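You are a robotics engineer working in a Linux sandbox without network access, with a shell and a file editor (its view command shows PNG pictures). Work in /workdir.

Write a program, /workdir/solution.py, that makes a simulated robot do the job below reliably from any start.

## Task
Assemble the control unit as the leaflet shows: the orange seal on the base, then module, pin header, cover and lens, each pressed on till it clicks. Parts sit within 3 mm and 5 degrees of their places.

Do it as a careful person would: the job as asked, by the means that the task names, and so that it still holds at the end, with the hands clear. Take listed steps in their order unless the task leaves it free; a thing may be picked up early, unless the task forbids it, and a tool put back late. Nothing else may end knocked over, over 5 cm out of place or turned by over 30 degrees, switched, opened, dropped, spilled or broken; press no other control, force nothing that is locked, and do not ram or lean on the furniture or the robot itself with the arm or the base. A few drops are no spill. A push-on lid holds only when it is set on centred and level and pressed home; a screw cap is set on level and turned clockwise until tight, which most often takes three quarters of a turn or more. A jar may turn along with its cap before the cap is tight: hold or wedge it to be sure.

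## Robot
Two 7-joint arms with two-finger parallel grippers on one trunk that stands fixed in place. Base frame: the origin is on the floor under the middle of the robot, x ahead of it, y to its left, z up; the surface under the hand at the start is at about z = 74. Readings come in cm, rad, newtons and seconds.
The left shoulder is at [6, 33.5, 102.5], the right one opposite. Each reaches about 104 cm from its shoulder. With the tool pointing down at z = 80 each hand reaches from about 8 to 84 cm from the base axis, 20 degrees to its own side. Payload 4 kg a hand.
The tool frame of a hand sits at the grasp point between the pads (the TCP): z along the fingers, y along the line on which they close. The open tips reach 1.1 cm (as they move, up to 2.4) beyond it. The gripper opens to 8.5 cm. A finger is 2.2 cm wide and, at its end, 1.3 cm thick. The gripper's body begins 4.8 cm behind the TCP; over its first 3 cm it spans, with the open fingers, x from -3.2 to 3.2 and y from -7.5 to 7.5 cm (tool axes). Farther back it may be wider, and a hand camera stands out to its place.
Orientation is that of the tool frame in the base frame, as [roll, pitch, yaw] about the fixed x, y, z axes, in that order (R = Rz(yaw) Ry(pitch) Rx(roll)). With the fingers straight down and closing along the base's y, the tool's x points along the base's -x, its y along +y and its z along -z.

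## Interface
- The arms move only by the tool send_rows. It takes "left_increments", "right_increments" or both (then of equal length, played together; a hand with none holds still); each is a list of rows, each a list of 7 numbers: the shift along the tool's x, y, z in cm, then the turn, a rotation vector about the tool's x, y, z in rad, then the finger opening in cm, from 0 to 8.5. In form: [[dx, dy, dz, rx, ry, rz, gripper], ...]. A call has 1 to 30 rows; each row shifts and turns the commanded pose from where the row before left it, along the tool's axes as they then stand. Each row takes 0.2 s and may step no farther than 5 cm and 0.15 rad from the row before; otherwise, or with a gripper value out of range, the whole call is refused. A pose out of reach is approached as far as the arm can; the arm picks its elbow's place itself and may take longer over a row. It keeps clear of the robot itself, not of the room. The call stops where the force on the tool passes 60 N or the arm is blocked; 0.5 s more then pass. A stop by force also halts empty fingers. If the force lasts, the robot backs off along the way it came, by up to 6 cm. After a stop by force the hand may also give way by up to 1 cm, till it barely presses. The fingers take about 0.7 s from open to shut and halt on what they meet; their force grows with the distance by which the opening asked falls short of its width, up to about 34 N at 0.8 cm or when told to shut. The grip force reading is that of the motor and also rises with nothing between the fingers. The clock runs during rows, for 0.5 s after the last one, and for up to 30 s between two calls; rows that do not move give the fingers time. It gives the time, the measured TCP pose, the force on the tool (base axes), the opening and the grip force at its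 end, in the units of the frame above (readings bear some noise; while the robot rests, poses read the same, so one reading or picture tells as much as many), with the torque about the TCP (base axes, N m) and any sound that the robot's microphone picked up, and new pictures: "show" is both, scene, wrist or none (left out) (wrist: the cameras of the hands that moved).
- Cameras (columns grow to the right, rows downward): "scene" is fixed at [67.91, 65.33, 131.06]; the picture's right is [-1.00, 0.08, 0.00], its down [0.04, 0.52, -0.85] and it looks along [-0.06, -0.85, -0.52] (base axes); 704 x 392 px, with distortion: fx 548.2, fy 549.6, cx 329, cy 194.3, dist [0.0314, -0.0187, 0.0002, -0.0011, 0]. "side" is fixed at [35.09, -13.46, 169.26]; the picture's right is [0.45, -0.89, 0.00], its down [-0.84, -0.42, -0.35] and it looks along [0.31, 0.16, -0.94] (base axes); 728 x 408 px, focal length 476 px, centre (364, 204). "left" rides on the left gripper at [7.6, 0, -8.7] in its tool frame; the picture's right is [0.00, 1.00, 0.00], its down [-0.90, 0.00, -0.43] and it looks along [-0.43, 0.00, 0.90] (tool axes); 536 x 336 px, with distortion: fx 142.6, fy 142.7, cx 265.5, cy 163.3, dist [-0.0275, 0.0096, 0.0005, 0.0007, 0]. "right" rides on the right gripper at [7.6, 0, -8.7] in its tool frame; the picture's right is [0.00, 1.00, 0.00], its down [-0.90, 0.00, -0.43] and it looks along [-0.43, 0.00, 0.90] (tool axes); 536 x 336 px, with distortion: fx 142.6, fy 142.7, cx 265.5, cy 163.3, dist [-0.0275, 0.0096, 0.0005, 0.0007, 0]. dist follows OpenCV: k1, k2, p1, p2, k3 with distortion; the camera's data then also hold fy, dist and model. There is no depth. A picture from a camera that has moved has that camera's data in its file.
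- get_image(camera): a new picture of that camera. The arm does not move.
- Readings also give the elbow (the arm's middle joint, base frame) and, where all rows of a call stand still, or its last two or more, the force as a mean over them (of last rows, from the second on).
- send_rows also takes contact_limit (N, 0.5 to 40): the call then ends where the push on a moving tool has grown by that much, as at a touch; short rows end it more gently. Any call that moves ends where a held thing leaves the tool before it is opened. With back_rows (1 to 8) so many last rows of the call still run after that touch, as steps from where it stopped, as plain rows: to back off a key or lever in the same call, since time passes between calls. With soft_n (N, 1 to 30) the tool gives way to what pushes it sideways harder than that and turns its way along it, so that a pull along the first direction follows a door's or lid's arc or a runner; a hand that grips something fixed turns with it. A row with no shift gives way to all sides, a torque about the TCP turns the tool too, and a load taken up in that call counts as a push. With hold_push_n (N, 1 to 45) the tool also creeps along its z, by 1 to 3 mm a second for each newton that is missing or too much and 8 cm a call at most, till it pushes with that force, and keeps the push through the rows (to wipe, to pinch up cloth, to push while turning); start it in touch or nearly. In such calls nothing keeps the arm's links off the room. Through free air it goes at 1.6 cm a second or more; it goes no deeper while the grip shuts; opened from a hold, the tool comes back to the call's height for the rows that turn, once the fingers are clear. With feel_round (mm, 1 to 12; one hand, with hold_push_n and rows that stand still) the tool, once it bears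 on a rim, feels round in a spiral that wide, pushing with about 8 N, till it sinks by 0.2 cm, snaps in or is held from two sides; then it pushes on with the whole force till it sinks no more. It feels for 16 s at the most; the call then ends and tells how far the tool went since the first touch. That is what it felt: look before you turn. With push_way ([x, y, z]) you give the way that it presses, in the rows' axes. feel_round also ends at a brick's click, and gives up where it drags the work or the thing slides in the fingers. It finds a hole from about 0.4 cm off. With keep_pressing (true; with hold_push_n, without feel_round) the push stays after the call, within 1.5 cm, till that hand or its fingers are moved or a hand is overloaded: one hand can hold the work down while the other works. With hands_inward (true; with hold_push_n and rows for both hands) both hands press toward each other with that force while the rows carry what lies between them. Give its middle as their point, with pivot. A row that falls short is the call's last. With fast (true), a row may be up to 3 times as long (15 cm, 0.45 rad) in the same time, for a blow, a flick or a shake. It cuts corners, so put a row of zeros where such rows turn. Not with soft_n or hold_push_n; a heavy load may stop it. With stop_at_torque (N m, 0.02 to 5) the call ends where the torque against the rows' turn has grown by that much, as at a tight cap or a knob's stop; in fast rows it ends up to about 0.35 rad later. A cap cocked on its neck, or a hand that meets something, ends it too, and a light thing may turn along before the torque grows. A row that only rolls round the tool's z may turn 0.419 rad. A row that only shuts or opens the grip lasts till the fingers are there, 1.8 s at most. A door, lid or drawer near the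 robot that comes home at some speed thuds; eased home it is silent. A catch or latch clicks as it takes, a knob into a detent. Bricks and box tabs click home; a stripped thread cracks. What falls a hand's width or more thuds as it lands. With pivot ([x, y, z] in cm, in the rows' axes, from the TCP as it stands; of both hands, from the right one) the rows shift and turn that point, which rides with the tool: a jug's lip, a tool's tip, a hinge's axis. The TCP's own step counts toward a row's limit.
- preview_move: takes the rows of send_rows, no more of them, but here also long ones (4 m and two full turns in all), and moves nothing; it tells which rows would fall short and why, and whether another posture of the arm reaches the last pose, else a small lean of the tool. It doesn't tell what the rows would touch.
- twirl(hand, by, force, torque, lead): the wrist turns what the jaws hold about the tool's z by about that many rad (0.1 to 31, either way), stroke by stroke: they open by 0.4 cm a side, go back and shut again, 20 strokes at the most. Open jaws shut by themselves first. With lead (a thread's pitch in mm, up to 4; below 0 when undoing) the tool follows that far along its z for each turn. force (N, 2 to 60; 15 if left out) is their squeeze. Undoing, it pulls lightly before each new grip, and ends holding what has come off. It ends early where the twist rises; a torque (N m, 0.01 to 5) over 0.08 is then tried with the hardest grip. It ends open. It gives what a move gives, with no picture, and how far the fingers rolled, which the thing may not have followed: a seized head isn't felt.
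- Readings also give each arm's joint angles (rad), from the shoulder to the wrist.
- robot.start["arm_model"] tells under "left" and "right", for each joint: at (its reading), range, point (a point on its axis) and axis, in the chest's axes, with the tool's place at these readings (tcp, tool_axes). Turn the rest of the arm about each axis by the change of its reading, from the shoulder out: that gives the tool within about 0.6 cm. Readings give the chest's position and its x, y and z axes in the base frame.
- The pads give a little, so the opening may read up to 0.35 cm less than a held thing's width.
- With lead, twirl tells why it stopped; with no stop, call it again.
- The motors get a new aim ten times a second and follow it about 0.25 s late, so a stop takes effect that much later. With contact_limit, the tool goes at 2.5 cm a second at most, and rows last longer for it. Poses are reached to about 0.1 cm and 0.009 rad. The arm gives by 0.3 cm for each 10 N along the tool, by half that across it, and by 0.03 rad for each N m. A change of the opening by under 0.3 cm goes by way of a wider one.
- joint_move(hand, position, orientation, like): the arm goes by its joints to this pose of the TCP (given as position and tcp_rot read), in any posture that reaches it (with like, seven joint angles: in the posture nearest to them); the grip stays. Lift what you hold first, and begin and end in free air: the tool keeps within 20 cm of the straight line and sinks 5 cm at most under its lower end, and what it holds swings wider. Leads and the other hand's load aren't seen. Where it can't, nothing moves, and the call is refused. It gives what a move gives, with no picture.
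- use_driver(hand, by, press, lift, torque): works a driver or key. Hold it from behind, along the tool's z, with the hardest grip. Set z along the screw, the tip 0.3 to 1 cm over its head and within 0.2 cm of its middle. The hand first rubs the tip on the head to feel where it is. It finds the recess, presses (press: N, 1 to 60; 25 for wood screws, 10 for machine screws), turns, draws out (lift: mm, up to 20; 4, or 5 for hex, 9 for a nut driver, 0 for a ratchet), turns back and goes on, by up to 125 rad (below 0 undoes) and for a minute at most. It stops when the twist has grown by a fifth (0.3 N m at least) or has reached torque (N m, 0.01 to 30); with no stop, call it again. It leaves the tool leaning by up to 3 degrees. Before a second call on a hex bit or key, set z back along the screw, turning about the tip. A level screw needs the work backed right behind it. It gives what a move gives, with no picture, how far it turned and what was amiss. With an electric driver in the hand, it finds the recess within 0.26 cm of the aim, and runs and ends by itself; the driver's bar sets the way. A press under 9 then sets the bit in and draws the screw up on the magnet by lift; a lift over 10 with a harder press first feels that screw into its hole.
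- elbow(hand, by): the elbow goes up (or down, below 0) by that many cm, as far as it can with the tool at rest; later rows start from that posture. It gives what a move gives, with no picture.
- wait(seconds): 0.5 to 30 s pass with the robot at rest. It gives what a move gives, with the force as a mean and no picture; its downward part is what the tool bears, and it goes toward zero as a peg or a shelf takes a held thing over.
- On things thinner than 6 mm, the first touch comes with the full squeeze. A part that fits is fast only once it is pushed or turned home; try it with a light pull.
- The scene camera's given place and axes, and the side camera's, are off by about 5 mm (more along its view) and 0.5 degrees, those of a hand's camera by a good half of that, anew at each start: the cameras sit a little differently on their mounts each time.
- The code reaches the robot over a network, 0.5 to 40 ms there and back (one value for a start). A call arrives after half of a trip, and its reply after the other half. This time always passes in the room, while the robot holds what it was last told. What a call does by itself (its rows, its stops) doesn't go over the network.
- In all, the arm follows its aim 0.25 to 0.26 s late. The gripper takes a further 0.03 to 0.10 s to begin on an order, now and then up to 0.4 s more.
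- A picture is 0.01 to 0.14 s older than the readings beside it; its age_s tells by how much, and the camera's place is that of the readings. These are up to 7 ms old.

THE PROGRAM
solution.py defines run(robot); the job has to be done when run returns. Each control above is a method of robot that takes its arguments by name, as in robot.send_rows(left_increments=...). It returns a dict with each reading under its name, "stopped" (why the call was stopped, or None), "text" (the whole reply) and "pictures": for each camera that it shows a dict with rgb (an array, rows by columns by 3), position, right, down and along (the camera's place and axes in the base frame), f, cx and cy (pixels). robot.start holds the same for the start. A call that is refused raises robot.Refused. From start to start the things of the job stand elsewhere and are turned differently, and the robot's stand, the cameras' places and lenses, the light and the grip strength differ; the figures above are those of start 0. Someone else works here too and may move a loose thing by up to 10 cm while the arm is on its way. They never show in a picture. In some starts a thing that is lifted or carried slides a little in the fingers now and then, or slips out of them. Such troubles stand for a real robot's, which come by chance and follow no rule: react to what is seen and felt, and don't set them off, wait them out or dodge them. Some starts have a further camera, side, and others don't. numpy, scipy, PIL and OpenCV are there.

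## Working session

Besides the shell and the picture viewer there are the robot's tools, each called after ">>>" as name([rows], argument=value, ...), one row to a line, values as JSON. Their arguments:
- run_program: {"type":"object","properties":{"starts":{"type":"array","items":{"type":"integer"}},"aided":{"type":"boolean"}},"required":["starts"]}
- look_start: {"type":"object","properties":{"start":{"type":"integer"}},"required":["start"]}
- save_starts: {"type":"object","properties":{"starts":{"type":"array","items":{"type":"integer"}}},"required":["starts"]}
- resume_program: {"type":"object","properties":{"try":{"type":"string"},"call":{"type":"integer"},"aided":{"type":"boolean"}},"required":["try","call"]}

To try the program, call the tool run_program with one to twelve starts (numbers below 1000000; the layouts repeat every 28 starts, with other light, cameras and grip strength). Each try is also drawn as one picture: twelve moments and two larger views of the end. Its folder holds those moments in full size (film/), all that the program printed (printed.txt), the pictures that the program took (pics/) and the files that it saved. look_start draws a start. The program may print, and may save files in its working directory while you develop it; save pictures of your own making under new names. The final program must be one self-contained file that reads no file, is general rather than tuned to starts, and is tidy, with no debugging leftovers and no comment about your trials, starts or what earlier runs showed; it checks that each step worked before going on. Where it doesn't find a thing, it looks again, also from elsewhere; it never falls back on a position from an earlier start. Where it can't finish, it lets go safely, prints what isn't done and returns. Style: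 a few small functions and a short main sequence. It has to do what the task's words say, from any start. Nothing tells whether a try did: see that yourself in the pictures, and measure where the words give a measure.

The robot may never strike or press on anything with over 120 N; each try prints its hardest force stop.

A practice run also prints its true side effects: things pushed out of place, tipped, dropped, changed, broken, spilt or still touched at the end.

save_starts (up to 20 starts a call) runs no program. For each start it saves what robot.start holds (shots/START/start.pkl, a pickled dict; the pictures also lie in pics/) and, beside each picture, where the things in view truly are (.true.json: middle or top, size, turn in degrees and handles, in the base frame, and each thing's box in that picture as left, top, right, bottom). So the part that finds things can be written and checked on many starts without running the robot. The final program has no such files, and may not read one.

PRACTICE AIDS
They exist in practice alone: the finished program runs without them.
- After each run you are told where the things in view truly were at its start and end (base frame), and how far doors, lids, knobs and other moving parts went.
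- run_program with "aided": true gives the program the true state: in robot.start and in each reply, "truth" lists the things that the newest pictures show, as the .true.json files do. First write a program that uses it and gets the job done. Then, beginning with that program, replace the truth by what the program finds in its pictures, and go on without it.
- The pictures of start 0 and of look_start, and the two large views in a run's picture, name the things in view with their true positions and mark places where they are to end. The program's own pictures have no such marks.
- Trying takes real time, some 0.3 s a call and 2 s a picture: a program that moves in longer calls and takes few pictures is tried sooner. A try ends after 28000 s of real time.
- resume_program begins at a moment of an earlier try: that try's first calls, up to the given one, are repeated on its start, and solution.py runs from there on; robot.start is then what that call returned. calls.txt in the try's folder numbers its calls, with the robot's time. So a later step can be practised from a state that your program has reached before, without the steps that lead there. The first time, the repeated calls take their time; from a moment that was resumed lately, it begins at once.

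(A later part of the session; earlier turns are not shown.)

>>> run_program(starts=[0,6,20,25,1,9], aided=true)

```text
start 0: the program ran to its end; ended at 374 s after 211 calls; force stops 0; side effects: cu seal is still touched; picture: runs/014_start0/film.png
truly, at the start (base frame, cm): housing base middle [56.0, -11.0, 74.7], turned -93.0 degrees; frame seal middle [50.5, 2.8, 74.2], turned 130.0 degrees; driver module middle [65.2, 2.8, 74.8], turned 156.0 degrees; pin header middle [60.0, 15.6, 76.8], turned 126.0 degrees; housing cover middle [71.9, -7.7, 75.5], turned 113.0 degrees; signal lens middle [49.1, -7.5, 74.8], turned -137.0 degrees; seal rest middle [56.5, 13.0, 74.5], turned -90.0 degrees; header stand middle [68.5, 14.0, 74.6], turned -90.0 degrees; lens stand middle [69.5, -24.0, 74.6], turned -90.0 degrees
truly, at the end (base frame, cm): housing base middle [56.0, -11.2, 74.7], turned -96.0 degrees; frame seal middle [56.0, -11.1, 76.2], turned 84.0 degrees; driver module middle [65.2, 2.8, 74.8], turned 156.0 degrees; pin header middle [60.0, 15.6, 76.8], turned 126.0 degrees; housing cover middle [71.9, -7.7, 75.5], turned 113.0 degrees; signal lens middle [49.1, -7.5, 74.8], turned -137.0 degrees; lens stand middle [69.5, -24.0, 74.6], turned -90.0 degrees; seal rest middle [56.5, 13.0, 74.5], turned -90.0 degrees; header stand middle [68.5, 14.0, 74.6], turned -90.0 degrees; control unit leaflet middle [93.4, -3.1, 87.3], turned -107.0 degrees

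start 6: the program ran to its end; ended at 482 s after 284 calls; force stops 0; side effects: cu seal is still touched; picture: runs/014_start6/film.png
truly, at the start (base frame, cm): housing base middle [57.9, -5.2, 74.7], turned 177.0 degrees; frame seal middle [58.7, 23.6, 74.2], turned 163.0 degrees; driver module middle [49.3, 11.3, 74.8], turned 91.0 degrees; pin header middle [67.7, -13.2, 75.8], turned -87.0 degrees; housing cover middle [75.3, -4.2, 75.5], turned -133.0 degrees; signal lens middle [54.0, -16.3, 74.8], turned -62.0 degrees; seal rest middle [56.5, 13.0, 74.5], turned -90.0 degrees; header stand middle [68.5, 14.0, 74.6], turned -90.0 degrees; lens stand middle [69.5, -24.0, 74.6], turned -90.0 degrees
truly, at the end (base frame, cm): housing base middle [57.3, -5.0, 74.7], turned 179.0 degrees; frame seal middle [57.4, -5.0, 76.2], turned 178.0 degrees; driver module middle [49.3, 11.3, 74.8], turned 91.0 degrees; pin header middle [67.7, -13.2, 75.8], turned -87.0 degrees; housing cover middle [75.3, -4.2, 75.5], turned -133.0 degrees; signal lens middle [54.0, -16.3, 74.8], turned -62.0 degrees; seal rest middle [56.5, 13.0, 74.5], turned -90.0 degrees; header stand middle [68.5, 14.0, 74.6], turned -90.0 degrees; lens stand middle [69.5, -24.0, 74.6], turned -90.0 degrees; control unit leaflet middle [95.0, -9.8, 87.3], turned -83.0 degrees

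start 20: the program ran to its end; ended at 373 s after 211 calls; force stops 0; side effects: cu seal is still touched; picture: runs/014_start20/film.png
truly, at the start (base frame, cm): housing base middle [61.6, -2.6, 74.7], turned 168.0 degrees; frame seal middle [48.6, -4.7, 74.2], turned -104.0 degrees; driver module middle [76.8, -7.1, 74.8], turned -76.0 degrees; pin header middle [54.7, 5.9, 75.8], turned 141.0 degrees; housing cover middle [60.7, -15.0, 75.5], turned -39.0 degrees; signal lens middle [58.9, -29.0, 74.8], turned -116.0 degrees; seal rest middle [56.5, 13.0, 74.5], turned -90.0 degrees; header stand middle [68.5, 14.0, 74.6], turned -90.0 degrees; lens stand middle [69.5, -24.0, 74.6], turned -90.0 degrees
truly, at the end (base frame, cm): housing base middle [61.7, -2.4, 74.7], turned 169.0 degrees; frame seal middle [61.7, -2.5, 76.1], turned -11.0 degrees; driver module middle [76.8, -7.1, 74.8], turned -76.0 degrees; pin header middle [54.7, 5.9, 75.8], turned 141.0 degrees; housing cover middle [60.7, -15.0, 75.5], turned -39.0 degrees; signal lens middle [58.9, -29.0, 74.8], turned -116.0 degrees; seal rest middle [56.5, 13.0, 74.5], turned -90.0 degrees; header stand middle [68.5, 14.0, 74.6], turned -90.0 degrees; lens stand middle [69.5, -24.0, 74.6], turned -90.0 degrees; control unit leaflet middle [95.0, -13.3, 87.3], turned -95.0 degrees

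start 25: the program ran to its end; ended at 409 s after 246 calls; force stops 0; side effects: cu seal is still touched; picture: runs/014_start25/film.png
truly, at the start (base frame, cm): housing base middle [56.1, -8.8, 74.7], turned -84.0 degrees; frame seal middle [65.9, 11.5, 74.2], turned 87.0 degrees; driver module middle [62.6, 35.5, 74.8], turned -158.0 degrees; pin header middle [58.3, 5.7, 75.8], turned -64.0 degrees; housing cover middle [63.8, -23.4, 75.5], turned 96.0 degrees; signal lens middle [74.6, 8.4, 74.8], turned -176.0 degrees; seal rest middle [61.5, 23.0, 74.5], turned -90.0 degrees; lens stand middle [74.5, -14.0, 74.6], turned -90.0 degrees; header stand middle [73.5, 24.0, 74.6], turned -90.0 degrees
truly, at the end (base frame, cm): housing base middle [56.2, -8.6, 74.7], turned -86.0 degrees; frame seal middle [56.3, -8.7, 76.2], turned 94.0 degrees; driver module middle [62.6, 35.5, 74.8], turned -158.0 degrees; pin header middle [58.3, 5.7, 75.8], turned -64.0 degrees; housing cover middle [63.8, -23.4, 75.5], turned 96.0 degrees; signal lens middle [74.6, 8.4, 74.8], turned -176.0 degrees; lens stand middle [74.5, -14.0, 74.6], turned -90.0 degrees; seal rest middle [61.5, 23.0, 74.5], turned -90.0 degrees; header stand middle [73.5, 24.0, 74.6], turned -90.0 degrees; control unit leaflet middle [95.7, -1.9, 87.3], turned -95.0 degrees

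start 1: the program ran to its end; ended at 381 s after 217 calls; force stops 0; side effects: cu seal is still touched; picture: runs/014_start1/film.png
truly, at the start (base frame, cm): housing base middle [56.8, -9.0, 74.7], turned -112.0 degrees; frame seal middle [59.3, 22.5, 74.9], turned -87.0 degrees; driver module middle [63.3, 4.7, 74.8], turned -54.0 degrees; pin header middle [73.2, 2.5, 75.8], turned -35.0 degrees; housing cover middle [48.2, 7.1, 75.5], turned -139.0 degrees; signal lens middle [68.4, -5.3, 74.8], turned 40.0 degrees; seal rest middle [55.7, 24.7, 74.5], turned -96.0 degrees; header stand middle [68.5, 24.0, 74.6], turned -90.0 degrees; lens stand middle [69.5, -14.0, 74.6], turned -90.0 degrees
truly, at the end (base frame, cm): housing base middle [56.5, -8.8, 74.7], turned -115.0 degrees; frame seal middle [56.5, -8.9, 76.2], turned -115.0 degrees; driver module middle [63.3, 4.7, 74.8], turned -54.0 degrees; pin header middle [73.2, 2.5, 75.8], turned -35.0 degrees; housing cover middle [48.2, 7.1, 75.5], turned -139.0 degrees; signal lens middle [68.4, -5.3, 74.8], turned 40.0 degrees; lens stand middle [69.5, -14.0, 74.6], turned -90.0 degrees; seal rest middle [55.7, 24.7, 74.5], turned -96.0 degrees; header stand middle [68.5, 24.0, 74.6], turned -90.0 degrees; control unit leaflet middle [94.8, 7.8, 87.3], turned -81.0 degrees

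start 9: the program ran to its end; ended at 453 s after 283 calls; force stops 0; side effects: cu seal is still touched; picture: runs/014_start9/film.png
truly, at the start (base frame, cm): housing base middle [52.9, 10.5, 74.7], turned -59.0 degrees; frame seal middle [53.1, 24.8, 74.2], turned -81.0 degrees; driver module middle [64.6, 7.3, 74.8], turned 107.0 degrees; pin header middle [73.0, 40.8, 75.8], turned 112.0 degrees; housing cover middle [77.9, 1.8, 75.5], turned 17.0 degrees; signal lens middle [56.7, -3.8, 74.8], turned -3.0 degrees; seal rest middle [61.5, 28.0, 74.5], turned -90.0 degrees; header stand middle [73.5, 29.0, 74.6], turned -90.0 degrees; lens stand middle [74.5, -9.0, 74.6], turned -90.0 degrees
truly, at the end (base frame, cm): housing base middle [53.5, 10.3, 74.7], turned -62.0 degrees; frame seal middle [53.4, 10.5, 76.7], turned -62.0 degrees; driver module middle [64.6, 7.3, 74.8], turned 107.0 degrees; pin header middle [73.0, 40.8, 75.8], turned 112.0 degrees; housing cover middle [77.9, 1.8, 75.5], turned 17.0 degrees; signal lens middle [56.7, -3.8, 74.8], turned -3.0 degrees; seal rest middle [61.6, 28.1, 74.5], turned -89.0 degrees; lens stand middle [74.5, -9.0, 74.6], turned -90.0 degrees; header stand middle [73.5, 29.0, 74.6], turned -90.0 degrees
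```

```bash
cd /workdir && for s in 0 6 20 25 1 9; do echo == $s; grep  "TRIAL\|SETBACK\|left the\|felt\|took\|END\|moved" runs/014_start$s/log.txt | grep -v "moved housing base\|moved frame" | sed 's/after spiral//; s/TRIAL spiral//' | cut -c1-150; done
```

```text
== 0
felt right [ 64.75 -14.25  74.  ] 73.990 [-0.8 -0.2  1. ] [0.15 0.01 0.  ]
  took 5.78 [ 0.01  0.01 -0.01] [-0.1  0.8  0. ]
 [-0.07 -0.06 -0.08]  [-0.11 -0.07 -0.63] [ 0.7  0.3 -0.1] at [-0.12  0.01  0.02] [-0.1  0.2 -0.3] OK
 low [-0.03  0.01 -1.05]  [-0.07 -0.09 -0.04] [-0.3 -0.1 -0.8] at [-0.1   0.06  0.03] [-0.1 -0.1 -1.2] OK
 [ 0.08  0.01 -1.18]  [ 0.08 -0.07 -0.35] [-0.3  0.  -0.2] at [0.16 0.05 0.01] [-0.1  0.  -1.2] OK
 low [0.08 0.11 0.62]  [ 0.06 -0.02 -0.26] [-0.5 -0.2 -0.5] at [0.13 0.09 0.01] [-0.2  0.2  0.9] OK
 [-0.   -0.02  0.04]  [ 0.    0.02 -0.63] [1.  0.3 1. ] at [0.02 0.01 0.01] [ 0.2 -0.1  0. ] OK
 low [-0.04  0.11  0.21]  [ 0.02 -0.02 -0.32] [-0.5  0.3  0.1] at [-0.04  0.14 -0.01] [-0. -0.  0.] OK
 [ 0.01 -0.05 -0.51]  [ 0.05 -0.07 -0.58] [0.  0.6 1.1] at [ 0.05 -0.07 -0.01] [-0.1  0.2 -0.3] OK
 low [-0.03 -0.04 -1.14]  [ 0.04  0.03 -0.33] [ 0.7 -0.6 -0.2] at [ 0.02 -0.06  0.01] [ 0.3  0.2 -1.2] OK
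 [ 0.07  0.02 -0.37]  [-0.04 -0.01 -0.6 ] [-0.4  0.6 -0.4] at [ 0.02  0.05 -0.02] [ 0.1  0.4 -0.4] OK
 low [-0.1   0.08  0.34]  [ 0.1  -0.03 -0.36] [ 0.  -0.5  0. ] at [-0.03  0.09 -0.01] [-0.   0.1  0.5] OK
 [0.09 0.07 0.12]  [-0.   -0.04 -0.59] [ 0.   0.3 -0.5] at [ 0.08  0.15 -0.  ] [-0.  -0.   0.1] OK
 low [-0.08  0.06  0.08]  [-0.01 -0.05 -0.31] [-0.2 -0.7  0.5] at [-0.07  0.15 -0.  ] [0.  0.  0.1] OK
 [-0.07  0.09 -0.32]  [-0.01 -0.01 -0.63] [-0.7 -0.5 -0.2] at [-0.09  0.14 -0.01] [ 0.2  0.3 -0.2] OK
 low [ 0.04  0.01 -0.83]  [ 0.04 -0.03 -0.33] [-1.   0.8 -0.4] at [ 0.08  0.04 -0.03] [-0.2  0.3 -0.7] OK
END real 394s cpu 27s sim 374s pictures 23
== 6
felt left [58.25  4.   74.  ] 74.010 [-0.7  0.4  0.5] [ 0.1   0.21 -0.  ]
  took 5.77 [ 0.01 -0.03 -0.03] [ 0.3  0.8 -0.2]
 [-0.    0.11  0.85]  [ 0.09 -0.   -0.68] [ 0.   0.3 -0.4] at [-0.05  0.17 -0.01] [-0.3  0.4  1.1] OK
 low [-0.09  0.02  1.06]  [-0.02 -0.03 -0.35] [0.8 0.3 0.2] at [-0.18  0.09  0.01] [-0.2  0.4  1.1] OK
 [0.12 0.07 0.11]  [ 0.08 -0.02 -0.63] [ 0.5 -0.3 -0.2] at [0.13 0.16 0.49] [-0.3  0.4  0.1] RIDES
 low [-0.02  0.08  0.33]  [-0.01  0.02 -0.35] [ 0.2  0.3 -0.4] at [-0.05  0.09  0.06] [-0.1 -0.3  0.4] OK
 [-0.06 -0.    0.3 ]  [ 0.01 -0.   -0.64] [-0.2  0.7 -1.3] at [-0.09  0.03  0.04] [ 0.2 -0.   0.5] OK
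 low [0.12 0.03 1.12]  [-0.04 -0.02 -0.3 ] [-0.8 -0.3 -0.2] at [0.05 0.02 0.04] [ 0.3 -0.   1.3] OK
 [-0.08 -0.04  0.1 ]  [-0.07  0.02 -0.69] [-0.3 -0.2  0.4] at [-0.18 -0.03  0.03] [0.2 0.3 0.3] OK
    > left 280s [57.75 -4.7  77.19] stopped in row 3 (left hand): the held thing left the tool
SETBACK the seal has slipped out of the fingers
  took 5.78 [-0.01 -0.02 -0.07] [0.3 0.5 1.7]
 [-0.04  0.05 -0.52]  [ 0.   -0.03 -0.64] [ 0.5  0.4 -0.3] at [-0.12  0.11 -0.  ] [ 0.   0.5 -0.4] OK
    > left 365s [62.54 -4.94 83.  ] stopped in row 4 (left hand): the held thing left the tool
SETBACK the seal has slipped out of the fingers
  took 5.75 [ 0.02 -0.03  0.  ] [-0.6  0.   0.1]
 [-0.02 -0.06  0.77]  [ 0.03 -0.05 -0.61] [-0.1 -0.6 -1.7] at [-0.07 -0.11 -0.05] [ 0.3 -0.1  1. ] OK
 low [-0.05  0.06  0.73]  [ 0.01 -0.08 -0.35] [ 0.5  0.2 -1. ] at [-0.01 -0.01 -0.03] [-0.1 -0.4  0.4] OK
 [ 0.08  0.03 -0.99]  [-0.02  0.04 -0.69] [ 0.1 -0.5  0.6] at [ 0.12 -0.02 -0.03] [ 0.1  0.1 -1.3] OK
 low [-0.    0.09  0.65]  [-0.01 -0.09 -0.18] [-0.1  0.7  0.2] at [ 0.05  0.01 -0.1 ] [ 0.1 -0.3  0.6] OK
END real 511s cpu 35s sim 482s pictures 35
== 20
felt left [73.5  2.  74. ] 74.102 [ 0.6 -0.4  0.6] [-2.4  -5.19  0.  ]
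  took 5.77 [ 0.06 -0.    0.05] [ 0.2 -0.6  0.1]
 [-0.04 -0.    0.99]  [-0.05  0.08 -0.73] [-0.3  1.2 -0.3] at [-0.05 -0.    0.06] [-0.5 -0.1  0.9] OK
 low [ 0.04 -0.11 -0.24]  [ 0.02 -0.06 -0.4 ] [-0.3 -0.1  0.2] at [ 0.01 -0.16 -0.02] [-0.3  0.4 -0.4] OK
 [-0.11  0.03  0.37]  [ 0.03 -0.   -0.64] [ 0.1 -0.1 -0.1] at [0.01 0.02 0.47] [ 0.  -0.3  0.4] RIDES
 low [ 0.   -0.11 -0.49]  [-0.08 -0.04 -0.33] [-0.2  0.1  0.1] at [ 0.02 -0.12 -0.05] [-0.2  0.4 -0.5] OK
 [0.11 0.05 0.38]  [ 0.03  0.05 -0.69] [-0.2  0.3 -0.3] at [0.12 0.06 0.  ] [ 0.  -0.   0.4] OK
 low [ 0.05 -0.11  0.21]  [ 0.04  0.07 -0.42] [1.  0.7 0. ] at [ 0.07 -0.18  0.4 ] [-0.  -0.   0.4] RIDES
 [0.03 0.05 1.17]  [ 0.03 -0.08 -0.87] [ 0.7  0.3 -0.1] at [ 0.05  0.12 -0.06] [-0.1  0.3  0.9] OK
 low [ 0.09  0.01 -0.11]  [ 0.03 -0.01 -0.28] [0.3 0.3 0. ] at [ 0.07  0.01 -0.05] [-0.1  0.4 -0.2] OK
 [-0.11  0.02  0.38]  [ 0.04 -0.06 -0.64] [ 0.5 -0.1 -0.8] at [-0.13  0.05 -0.01] [0.3 0.1 0. ] OK
 low [ 0.11 -0.09 -0.88]  [ 0.08 -0.07 -0.3 ] [-0.7  0.5  0.7] at [ 0.18 -0.12 -0.03] [-0.4  0.1 -0.9] OK
 [ 0.01  0.12 -0.76]  [ 0.04 -0.03 -0.63] [ 0.8  0.1 -0.2] at [ 0.02  0.15 -0.02] [-0.1  0.3 -0.9] OK
 low [-0.06 -0.01  0.55]  [ 0.04 -0.01 -0.37] [0.1 0.  0.4] at [-0.06  0.01  0.  ] [0.2 0.  0.8] OK
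 [-0.05 -0.06  0.71]  [ 0.09 -0.03 -0.62] [-0.2 -0.1  0. ] at [ 0.01 -0.05 -0.06] [-0.2  0.3  0.3] OK
 low [0.07 0.04 0.01]  [ 0.    0.04 -0.29] [ 0.5 -0.9  0.1] at [ 0.08 -0.   -0.02] [-0.1  0.  -0. ] OK
END real 377s cpu 26s sim 373s pictures 23
== 25
felt left [63.75  0.5  74.  ] 73.990 [ 0.3 -0.5  0.7] [-0.07 -0.05  0.  ]
  took 4.79 [-0.04 -0.14 -0.51] [1.3 0.3 5. ]
SETBACK the fingers missed the seal
  took 5.77 [ 0. -0.  0.] [-0.6 -0.3  0. ]
 low [ 0.01  0.03 -0.38]  [ 0.06 -0.02 -0.34] [-1.5 -0.8 -0.3] at [0.01 0.08 0.08] [-0.2 -0.4 -0.5] OK
 [-0.09 -0.05  1.08]  [ 0.07  0.06 -0.63] [-0.1  0.1 -0.8] at [-0.13 -0.13  0.55] [ 0.2 -0.2  1. ] RIDES
 low [-0.1  -0.09 -0.67]  [-0.04  0.17 -0.31] [-0.4 -0.3  0. ] at [-0.16 -0.26  0.03] [ 0.  -0.1 -0.8] OK
 [-0.02  0.   -0.85]  [-0.08 -0.04 -0.46] [0.5 0.9 1.2] at [-0.13 -0.06  0.  ] [ 0.   0.4 -1.3] OK
 low [ 0.06  0.04 -0.81]  [-0.08 -0.04 -0.15] [0.3 0.5 0.4] at [0.   0.1  0.03] [-0.4  0.  -0.9] OK
 [0.12 0.06 0.46]  [ 0.06 -0.15 -0.7 ] [ 0.1 -0.5  0.5] at [0.14 0.18 0.04] [0.4 0.  0.6] OK
 low [ 0.12 -0.05  0.34]  [ 0.13 -0.03 -0.26] [-0.9  0.8  0.1] at [0.26 0.01 0.03] [-0.  -0.1  0.6] OK
 [ 0.1  -0.02 -0.6 ]  [ 0.01 -0.   -0.67] [-0.4 -0.4  0.5] at [0.11 0.06 0.05] [ 0.   0.6 -0.5] OK
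 low [ 0.12  0.01 -0.02]  [ 0.02 -0.08 -0.21] [-0.4 -0.4  0.1] at [0.21 0.04 0.07] [ 0.  -0.3 -0.1] OK
 [-0.1   0.1  -0.94]  [-0.02 -0.01 -0.66] [-0.2  0.4  0.1] at [-0.21  0.16  0.06] [ 0.4 -0.3 -0.9] OK
 low [-0.07 -0.06 -0.95]  [-0.02  0.03 -0.07] [-0.2  1.8 -0.9] at [-0.08 -0.12  0.07] [-0.3 -0.1 -0.8] OK
 [ 0.03  0.11 -1.12]  [-0.08  0.08 -0.5 ] [-0.2  0.7  0.2] at [0.03 0.13 0.04] [ 0.3 -0.1 -0.9] OK
 low [-0.08 -0.1  -0.94]  [-0.03  0.01 -0.31] [ 0.2 -0.8 -0.6] at [-0.1  -0.02  0.04] [ 0.  -0.2 -1.1] OK
END real 426s cpu 30s sim 409s pictures 27
== 1
felt right [49.   -3.75 74.  ] 73.990 [0.  0.3 0.2] [0.08 0.09 0.  ]
  took 5.77 [-0.04  0.06 -0.01] [0.5 0.4 0.5]
 [ 0.07  0.12 -0.33]  [ 0.11  0.08 -0.69] [ 0.   1.  -0.3] at [0.11 0.03 0.01] [ 0.2  0.3 -0.3] OK
 low [ 0.08 -0.1   0.73]  [-0.02 -0.1  -0.42] [ 0.2 -0.5 -0.1] at [ 0.07 -0.    0.01] [ 0.1 -0.   0.7] OK
 [ 0.05  0.11 -0.87]  [-0.08  0.03 -0.48] [ 1.2  0.4 -0.1] at [0.06 0.09 0.  ] [-0.1 -0.2 -1.1] OK
 low [ 0.01  0.06 -0.94]  [ 0.01 -0.09 -0.2 ] [ 0.2  0.1 -0.1] at [ 0.12  0.09 -0.01] [-0.1  0.2 -1.4] OK
 [ 0.   -0.07 -0.37]  [-0.04 -0.09 -0.59] [-0.4 -0.3 -0.1] at [-0.07 -0.07 -0.02] [-0.2  0.2  0.1] OK
 low [-0.11 -0.05 -1.18]  [ 0.01 -0.06 -0.35] [ 1.9  0.2 -0.1] at [-0.09  0.03  0.02] [ 0.2 -0.1 -1.2] OK
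 [-0.07 -0.08 -0.4 ]  [-0.07 -0.03 -0.53] [ 1.  -1.3  0.1] at [-0.08 -0.08 -0.05] [-0.1  0.6 -0.4] OK
 low [ 0.03  0.05 -1.15]  [ 0.01 -0.01 -0.41] [-0.6  0.5 -0.1] at [ 0.11  0.02 -0.01] [ 0.  -0.  -0.9] OK
 [-0.   -0.09 -0.01]  [ 0.    0.02 -0.65] [ 0.1 -0.7 -0.2] at [ 0.03 -0.09 -0.01] [-0.3  0.2 -0.1] OK
 low [-0.08 -0.03  1.  ]  [-0.04 -0.04 -0.42] [-0.7 -0.2 -0.5] at [-0.11  0.04 -0.03] [-0.1 -0.   0.8] OK
 [-0.01 -0.11 -0.25]  [ 0.02 -0.06 -0.45] [0.2 0.8 0.1] at [-0.02 -0.06  0.01] [-0.1 -0.  -0.2] OK
 low [0.03 0.02 0.39]  [-0.17 -0.08 -0.44] [-0.6 -1.   3.6] at [-0.15  0.05  0.39] [-0.1  0.3  0.7] RIDES
 [-0.01  0.04 -0.83]  [ 0.08 -0.04 -0.66] [-0.6  0.4 -0.6] at [ 0.05  0.09 -0.05] [-0.1 -0.1 -1.1] OK
 low [ 0.08  0.06 -0.29]  [ 0.03  0.04 -0.24] [-0.2 -0.4 -0.3] at [0.09 0.04 0.01] [ 0.   0.3 -0.1] OK
END real 382s cpu 26s sim 381s pictures 23
== 9
felt right [62.75 -0.75 74.  ] 74.010 [-0.8  0.3  0.3] [0.13 0.12 0.  ]
SETBACK something is in the way to the seal
  took 4.83 [ 0.19 -0.09 -0.5 ] [ 0.4 -0.8  5.4]
SETBACK the fingers missed the seal
  took 5.76 [-0.02 -0.02  0.01] [-0.1 -0.1  0.6]
 [ 0.04  0.04 -0.2 ]  [-0.02 -0.12 -0.66] [-0.3  0.6  0.5] at [-0.    0.05  0.07] [-0.2 -0.2 -0.2] OK
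 low [-0.01  0.07  0.93]  [ 0.05 -0.12 -0.17] [-0.7  0.2 -0.5] at [0.12 0.12 0.04] [-0.1  0.1  1.2] OK
 [-0.05  0.09  1.04]  [-0.   -0.1  -0.65] [-0.1  1.   0. ] at [-0.08  0.18  0.05] [-0.1  0.1  1.2] OK
 low [-0.01 -0.07 -1.19]  [-0.   -0.02 -0.29] [-0.6 -0.4 -0.2] at [-0.04 -0.06  0.04] [-0.1  0.2 -1.4] OK
    > left 298s [53.13 10.67 81.39] stopped in row 2 (left hand): the held thing left the tool
SETBACK the seal has slipped out of the fingers
  took 5.79 [ 0.04  0.03 -0.01] [ 0.3 -0.7  0.5]
 low [-0.12  0.11 -0.24]  [ 0.01  0.04 -0.32] [0.2 0.4 0. ] at [-0.19  0.19  0.32] [ 0.1  0.2 -0.3] RIDES
 [ 0.03  0.04 -0.41]  [ 0.    0.03 -0.71] [ 0.2 -0.7  0.1] at [ 0.02 -0.04  0.31] [-0.2  0.1 -0.8] RIDES
 low [ 0.1  -0.1   0.06]  [-0.06 -0.1  -0.4 ] [-0.1 -0.5 -0.1] at [ 0.23 -0.18  0.35] [ 0.1 -0.2 -0.4] RIDES
 [-0.01  0.07 -0.51]  [-0.05  0.08 -0.63] [ 0.7 -0.4  0.5] at [-0.02  0.16  0.34] [ 0.2 -0.2 -0.8] RIDES
 low [-0.07 -0.11 -1.15]  [ 0.05 -0.15 -0.33] [-0.7 -0.2  1.1] at [-0.15 -0.18  0.35] [ 0.2 -0.2 -1.3] RIDES
 [-0.02 -0.1  -0.27]  [ 0.05 -0.   -0.76] [ 0.6  0.5 -0.2] at [-0.08 -0.05  0.35] [ 0.1 -0.  -0.1] RIDES
 low [-0.1  -0.05  1.1 ]  [-0.01 -0.01 -0.46] [-0.8  1.   0.3] at [-0.13 -0.07  0.3 ] [-0.   0.1  1.4] RIDES
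END real 464s cpu 35s sim 453s pictures 37
```

```bash
cd /workdir && ls && cat build.sh && wc -l src/*.py dev/*.py && cat src/a_motion.py src/b_models.py
```

```text
__pycache__
build.sh
dev
mont.py
old
pics
runs
shots
solution.py
src
start0
tab.py
#!/bin/bash
# dev build
cd /workdir; cat src/a_motion.py src/b_models.py src/c_vision.py src/d_bench.py src/e_plan.py src/f_main.py dev/devlib.py $@ > solution.py; python3 -m py_compile solution.py && wc -l solution.py
  201 src/a_motion.py
  111 src/b_models.py
  271 src/c_vision.py
  190 src/d_bench.py
  119 src/e_plan.py
  180 src/f_main.py
   69 dev/b_models_param.py
   34 dev/c1.py
   15 dev/data.py
   58 dev/devlib.py
   52 dev/dims.py
   23 dev/e1.py
   24 dev/e2.py
   37 dev/e3.py
   45 dev/e4.py
   63 dev/lib0.py
   26 dev/meas.py
   52 dev/vis.py
   33 dev/x1.py
 1603 total
"""Assemble the control unit: seal, module, pin header, cover and lens onto the base.

Lengths are in cm, angles in rad, and poses are 4 x 4 matrices in the robot's base frame.
"""
import itertools
from contextlib import suppress
from dataclasses import dataclass

import cv2
import numpy as np
from scipy import ndimage
from scipy.spatial.transform import Rotation

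# ---------------------------------------------------------------- geometry

UP = np.array([0., 0., 1.])
FINGERS_DOWN = np.diag([1., -1., -1., 1.])


def pose(shift=(0, 0, 0), turn=(0, 0, 0)):
    """A pose from a shift and a rotation vector."""
    matrix = np.eye(4)
    matrix[:3, :3] = Rotation.from_rotvec(turn).as_matrix()
    matrix[:3, 3] = shift
    return matrix


def apply(matrix, points):
    return points @ np.swapaxes(matrix[..., :3, :3], -1, -2) + matrix[..., None, :3, 3]


def between(start, goal):
    """The shift and the rotation vector from one pose to another, in the first one's axes."""
    step = np.linalg.inv(start) @ goal
    return step[:3, 3], Rotation.from_matrix(step[:3, :3]).as_rotvec()


def excess(value, limit):
    return np.maximum(value - limit, 0)


def raised(matrix, by):
    return pose(by * UP) @ matrix


def tool_pose(point, heading, lean=(0, 0, 0)):
    """Fingers down with the camera toward the heading, then leant by a rotation vector."""
    return pose(point, lean) @ pose(turn=heading * UP) @ FINGERS_DOWN


def heading_of(tool):
    return np.arctan2(tool[..., 1, 0] + tool[..., 0, 1], tool[..., 0, 0] - tool[..., 1, 1])


def lean_of(tool):
    upright = tool_pose((0, 0, 0), heading_of(tool))
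    return Rotation.from_matrix(tool[:3, :3] @ upright[:3, :3].T).as_rotvec()


# ---------------------------------------------------------------- the hands

WIDE = 8.5                  # full opening
REACH = 72.8                # from the shoulder to the wrist's centre, with a margin
WRIST = 31.0                # from the wrist's centre to the TCP
MID_ROLL = 0.5              # middle of the last joint's useful range
TOUCH = 4                   # newtons that end a careful move


def fingertip(opening):
    """How far the fingertips reach beyond the TCP."""
    return np.interp(opening, [0, 1, 3, 4, 5.5, 6.5, 7.5, 8.5], [2.39, 2.44, 2.36, 2.25, 2.0, 1.77, 1.46, 1.1])


def hand_outline(closed, opened):
    """Points on the hand, in the tool frame, as its fingers go from one opening to another."""
    points = [(x, y, z) for x, width, z in ((3.2, 7.5, -4.8), (-3.2, 7.5, -4.8), (3.2, 3.5, -4.8), (-3.2, 3.5, -4.8),
                                            (10.7, 2.5, -8), (10.7, 2.5, -12), (7, 2.5, -8), (-6.2, 2.5, -9),
                                            (9.5, 4.5, -15), (-4.5, 4.5, -30)) for y in (-width, width)]
    for x, side in itertools.product((-1.1, 0, 1.1), (-1, 1)):
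        points += [(x, side * (opening / 2 + out), fingertip(opening) - back) for opening, out, back in (
            (closed, .35, 0), (closed, 1.1, 0), (opened, .7, 0), (opened, 1.4, 0), (opened, 1.6, 1.7), (opened, 3.3, 3.5))]
    return np.array(points)


class Setback(Exception):
    """A step did not work out."""


class Hand:
    """One arm. Every move is worked out from the measured pose."""

    def __init__(self, robot, side):
        self.robot, self.side = robot, side
        self.sign = 1 if side == "left" else -1
        self.shoulder = np.array([6, 33.5 * self.sign, 102.5])
        self.home = tool_pose((36, 46 * self.sign, 98), -2.0 * self.sign)
        self.mount = np.eye(4)          # correction of the camera's given pose
        self.balance = 1                # correction of its colours
        self.grip = WIDE                # the opening asked for
        self.task = None                # the plan for the part that it holds
        self.clicks = 0
        self.read(robot.start)

    def read(self, reply):
        self.reply = reply
        self.tool = pose(reply[f"{self.side}_position"])
        self.tool[:3, :3] = Rotation.from_euler("xyz", reply[f"{self.side}_tcp_rot"]).as_matrix()
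        self.opening = reply[f"{self.side}_opening"]
        self.force = np.array(reply[f"{self.side}_ft_force"])
        self.clicks += reply["text"].count("snap")
        self.last_joint = reply[f"{self.side}_joint angles"][6]

    @property
    def holding(self):
        return self.task and self.opening > self.task.grip.width - .6

    def stretch(self, tool):
        """The vector from the shoulder to the wrist's centre."""
        return tool[..., :3, 3] - WRIST * tool[..., :3, 2] - self.shoulder

    def bearing(self, tool):
        arm = self.stretch(tool)
        return np.arctan2(arm[..., 1], arm[..., 0])

    def roll(self, tool):
        """About the angle of the last joint, which cannot turn through its stop."""
        near = self.last_joint if tool is self.tool else MID_ROLL
        angle = self.sign * (self.bearing(tool) - heading_of(tool))
        return near + (angle - near + np.pi) % (2 * np.pi) - np.pi

    def path(self, start, goal, step=4.5, turn=.13):
        """Poses along a straight line, turning the way that the last joint allows."""
        ends = [np.r_[t[:3, 3], self.bearing(t) - self.sign * self.roll(t), lean_of(t)] for t in (start, goal)]
        change = ends[1] - ends[0]
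        count = 1 + int(max(np.linalg.norm(change[:3]) / step, np.linalg.norm(change[3:]) / turn))
        return np.array([tool_pose(v[:3], v[3], v[4:]) for v in np.linspace(*ends, count + 1)])

    def rows(self, waypoints, step, turn):
        legs = [self.path(start, goal, step, turn) for start, goal in itertools.pairwise([self.tool, *waypoints])]
        return [[*np.concatenate(between(a, b)).tolist(), float(self.grip)] for leg in legs for a, b in itertools.pairwise(leg)]

    def send(self, rows, **options):
        """Play rows; True if they all ran."""
        for first in range(0, len(rows), 30):
            self.read(self.robot.send_rows(**{f"{self.side}_increments": rows[first:first + 30]}, show="none", **options))
            note(self)  # DEV
            if "left the tool" in self.reply["text"]:
                self.stay(4)
                return False
            if self.task and not self.holding:
                raise Setback(f"the {self.task.part.name} has slipped out of the fingers")
            if self.reply["stopped"] or "out of reach" in self.reply["text"]:
                return False
        return True

    def move(self, *waypoints, step=4.5, **options):
        return self.send(self.rows(waypoints, step, .13), **options)

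    def settle(self, goal):
        """Take out what the arm's friction leaves of the way to the goal."""
        for _ in range(5):
            shift, turn = between(self.tool, goal)
            if np.abs(shift).max() < .04 and np.abs(turn).max() < .006:
                break
            if not self.move(self.tool @ pose(.8 * shift, .8 * turn), contact_limit=TOUCH):
                break

    def stay(self, count=1):
        return self.send([[0, 0, 0, 0, 0, 0, float(self.grip)]] * count)

    def set_grip(self, opening):
        self.grip = np.clip(opening, 0, WIDE)
        self.stay(4)

    def reaches(self, *waypoints):
        """Whether the arm can pass through all these poses."""
        try:
            reply = self.robot.preview_move(**{f"{self.side}_increments": self.rows(waypoints, 25, .7)})
        except self.robot.Refused:
            return False
        if "short" in reply["text"]: log('   preview', self.side, reply["text"][:300])  # DEV
        return "short" not in reply["text"]

    def facing(self, point, roll, offset):
        """A pose that has a point at an offset in its frame, leant as far as the reach demands."""
        outward = np.r_[(point - self.shoulder)[:2], 0]
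        heading = np.arctan2(outward[1], outward[0]) - self.sign * roll
        axis = np.cross(outward, UP) / np.linalg.norm(outward)
        for lean in np.arange(0, .7, .05):
            tool = tool_pose(point, heading, lean * axis) @ pose(-offset - 6 * lean * UP)
            if np.linalg.norm(self.stretch(tool)) < REACH - 1:
                break
        return tool

    def strain(self, tools):
        """A cost for poses near the arm's limits, infinite beyond them."""
        arm, roll = self.stretch(tools), self.roll(tools)
        length = np.linalg.norm(arm, axis=-1)
        backward = -np.sum(arm[..., :2] * tools[..., :2, 2], axis=-1) / length
        cost = .25 * excess(length, REACH - 2.5) + 3 * excess(np.abs(roll - .4), 2.2) + 10 * excess(backward, .45)
        return np.where((length < REACH) & (roll > -2.25) & (roll < 3.3), cost, np.inf)


# ---------------------------------------------------------------- the parts

BENCH, LIGHT, DARK, ORANGE, GREEN, BLUE, RED = range(7)
COLOURS = np.array([[112, 138, 160], [135, 145, 152], [50, 56, 65], [160, 90, 58],
                    [45, 100, 70], [39, 59, 110], [125, 45, 52]], np.float32)


def box(x0, x1, y1, y0=None):
    y0 = -y1 if y0 is None else y0
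    return np.array([[x0, y0], [x1, y0], [x1, y1], [x0, y1]])


def disc(x, radius):
    angles = np.arange(12) * np.pi / 6
    return radius * np.c_[np.cos(angles), np.sin(angles)] + (x, 0)


def solid(colour, z0, z1, outline, holes=(), top=None):
    """The faces of an upright prism in drawing order, each as (colour, z0, z1, contours)."""
    def ring(points, z):
        return np.c_[points, np.full(len(points), z)]

    def walls(lower, upper):
        lower, upper = ring(lower, z0), ring(upper, z1)
        return [[np.array([lower[i - 1], lower[i], upper[i], upper[i - 1]])] for i in range(len(lower))]

    top = outline if top is None else top
    faces = [[ring(contour, z1) for contour in (top, *holes)]]
    if z1 > z0:
        inside = [wall for hole in holes for wall in walls(hole[::-1], hole[::-1])]
        faces = inside + walls(outline, top) + faces + [[ring(contour, z0) for contour in (outline[::-1], *holes)]]
    return [(colour, z0, z1, contours) for contours in faces]


def marking(colour, z, outline, holes=()):
    return solid(colour, z, z, outline, holes)


def shifted(model, shift):
    return [(colour, z0 + shift[2], z1 + shift[2], [contour + shift for contour in contours])
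            for colour, z0, z1, contours in model]


def corners(model):
    return np.concatenate([face[3][0] for face in model])


BASE = [*solid(LIGHT, 0, .46, box(-6.19, 6.19, 2.9)),
        *marking(DARK, .46, disc(-5.31, .31)), *marking(DARK, .46, disc(5.31, .31)),
        *solid(LIGHT, .46, .84, box(-3.86, 3.86, 2.36)), *solid(LIGHT, .84, .96, box(-3.86, 3.86, 2.36)),
        *solid(DARK, .96, 1.5, box(-3.7, 3.7, 2.2), [box(-.58, .6, 1.18), box(2.23, 3.17, .97)]),
        *marking(LIGHT, 1.5, box(-3.56, 1.17, 1.66), [box(-3.44, 1.05, 1.54)])]
SEAL = solid(ORANGE, 0, .4, box(-4.4, 4.4, 2.9), [box(-3.9, 3.9, 2.4)])
MODULE = [*solid(DARK, 0, .42, box(.7, 1.7, 1.1)), *solid(GREEN, .42, 1.37, box(-2.27, 2.27, 1.57)),
          *solid(DARK, 1.37, 1.5, box(.55, 1.1, .4, -.25)), *solid(GREEN, 1.37, 1.76, box(-1.98, .28, 1.09)),
          *marking(LIGHT, 1.76, box(-1.98, .28, 1.09), [box(-1.83, .13, .94)]),
          *marking(GREEN, 1.76, box(-1.58, -.17, .66, .09)), *marking(GREEN, 1.76, box(-1.08, -.67, -.2, -.7)),
          *solid(LIGHT, 1.37, 1.82, box(1.26, 2.07, 1.08)), *marking(DARK, 1.82, box(1.44, 1.89, .9))]
HEADER = [*solid(DARK, 0, .42, box(-.39, .39, .9)), *solid(BLUE, .42, 2.4, box(-.68, .68, 1.38)),
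          *solid(BLUE, 2.4, 2.98, box(-.68, .68, 1.38)), *solid(BLUE, 2.98, 3.56, box(-.57, .57, 1.27)),
          *marking(BLUE, 3.56, box(-.42, .42, 1.13))]
COVER = [*solid(LIGHT, 0, 2.67, box(-4.26, 4.26, 2.76)), *marking(DARK, 2.67, box(1.97, 3.44, 1.43)),
         *marking(LIGHT, 2.67, box(-3.48, .89, -1.75, -2.06)),
         *solid(LIGHT, 2.67, 2.95, disc(-1.52, .79)), *marking(DARK, 2.95, disc(-1.52, .33))]
LENS = [*solid(RED, 0, .58, disc(0, .29)), *solid(RED, .58, 1.2, disc(0, .66)),
        *solid(RED, 1.2, 1.6, disc(0, .66), top=disc(0, .3))]


@dataclass
class Grip:
    """Two opposite faces of a part by which it can be held."""
    heading: float          # of the faces' length in the part; the fingers close square to it
    width: float
    length: float
    heights: tuple          # lower and upper edge of the faces
    floors: tuple           # (half width, height) of what the fingertips must stay above at the seat
    aside: float = 0        # of the faces' middle from the part's, along the closing line


@dataclass
class Part:
    name: str
    model: list
    symmetry: int = 1       # how many headings look and fit alike
    turns: tuple = ((0, 0, 0),)     # the ways it may lie, the usual one first
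    tilt: float = .3        # how far it may lean when it lies the usual way
    seat: tuple = (0, 0, 0)         # its place in the base's frame
    entry: float = 0        # height above the seat at which it first meets the unit
    grips: tuple = ()
    clicks: bool = True

    def alike(self, place):
        return np.array([place @ pose(turn=2 * np.pi * k / self.symmetry * UP) for k in range(self.symmetry)])


QUARTER = np.pi / 2
HOUSING = Part("base", BASE, tilt=.002)
PARTS = (
    Part("seal", SEAL, 2, seat=(0, 0, .46), entry=1.05, clicks=False,
         grips=(Grip(0, 5.8, 8.8, (0, .4), ((1.1, .06),)),
                Grip(0, .5, 5.4, (0, .4), (), 2.65), Grip(QUARTER, .5, 2.4, (0, .4), (), 4.15))),
    Part("module", MODULE, 1, ((0, -.14, 0), (QUARTER, 0, 0), (-QUARTER, 0, 0)), seat=(-1.19, 0, 1.08), entry=.45,
         grips=(Grip(0, 3.2, 4.6, (.42, 1.35), ((1.1, .55),)), Grip(QUARTER, 4.6, 3.2, (.42, 1.35), ((1.1, .55),)))),
    Part("header", HEADER, 2, ((0, 0, 0), (0, QUARTER, 0), (QUARTER, 0, 0)), .02, (2.7, 0, 1.08), .45,
         (Grip(0, 2.8, 1.4, (.42, 3), ((1.1, 1),)), Grip(QUARTER, 1.4, 2.8, (.42, 3), ((1.1, 1.95),)))),
    Part("cover", COVER, 1, seat=(0, 0, .88), entry=3.8, grips=(Grip(0, 5.5, 8.5, (0, 2.67), ((1.1, .6),)),)),
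    Part("lens", LENS, 12, ((0, 0, 0), (0, QUARTER, 0)), .02, (-1.53, 0, 3.27), .6,
         (Grip(0, 1.34, .5, (.58, 1.25), ((.42, .66), (1.1, .4))),)))
MODELS = dict(base=BASE, seal=SEAL, module=MODULE, header=HEADER, cover=COVER, lens=LENS)  # DEV
```

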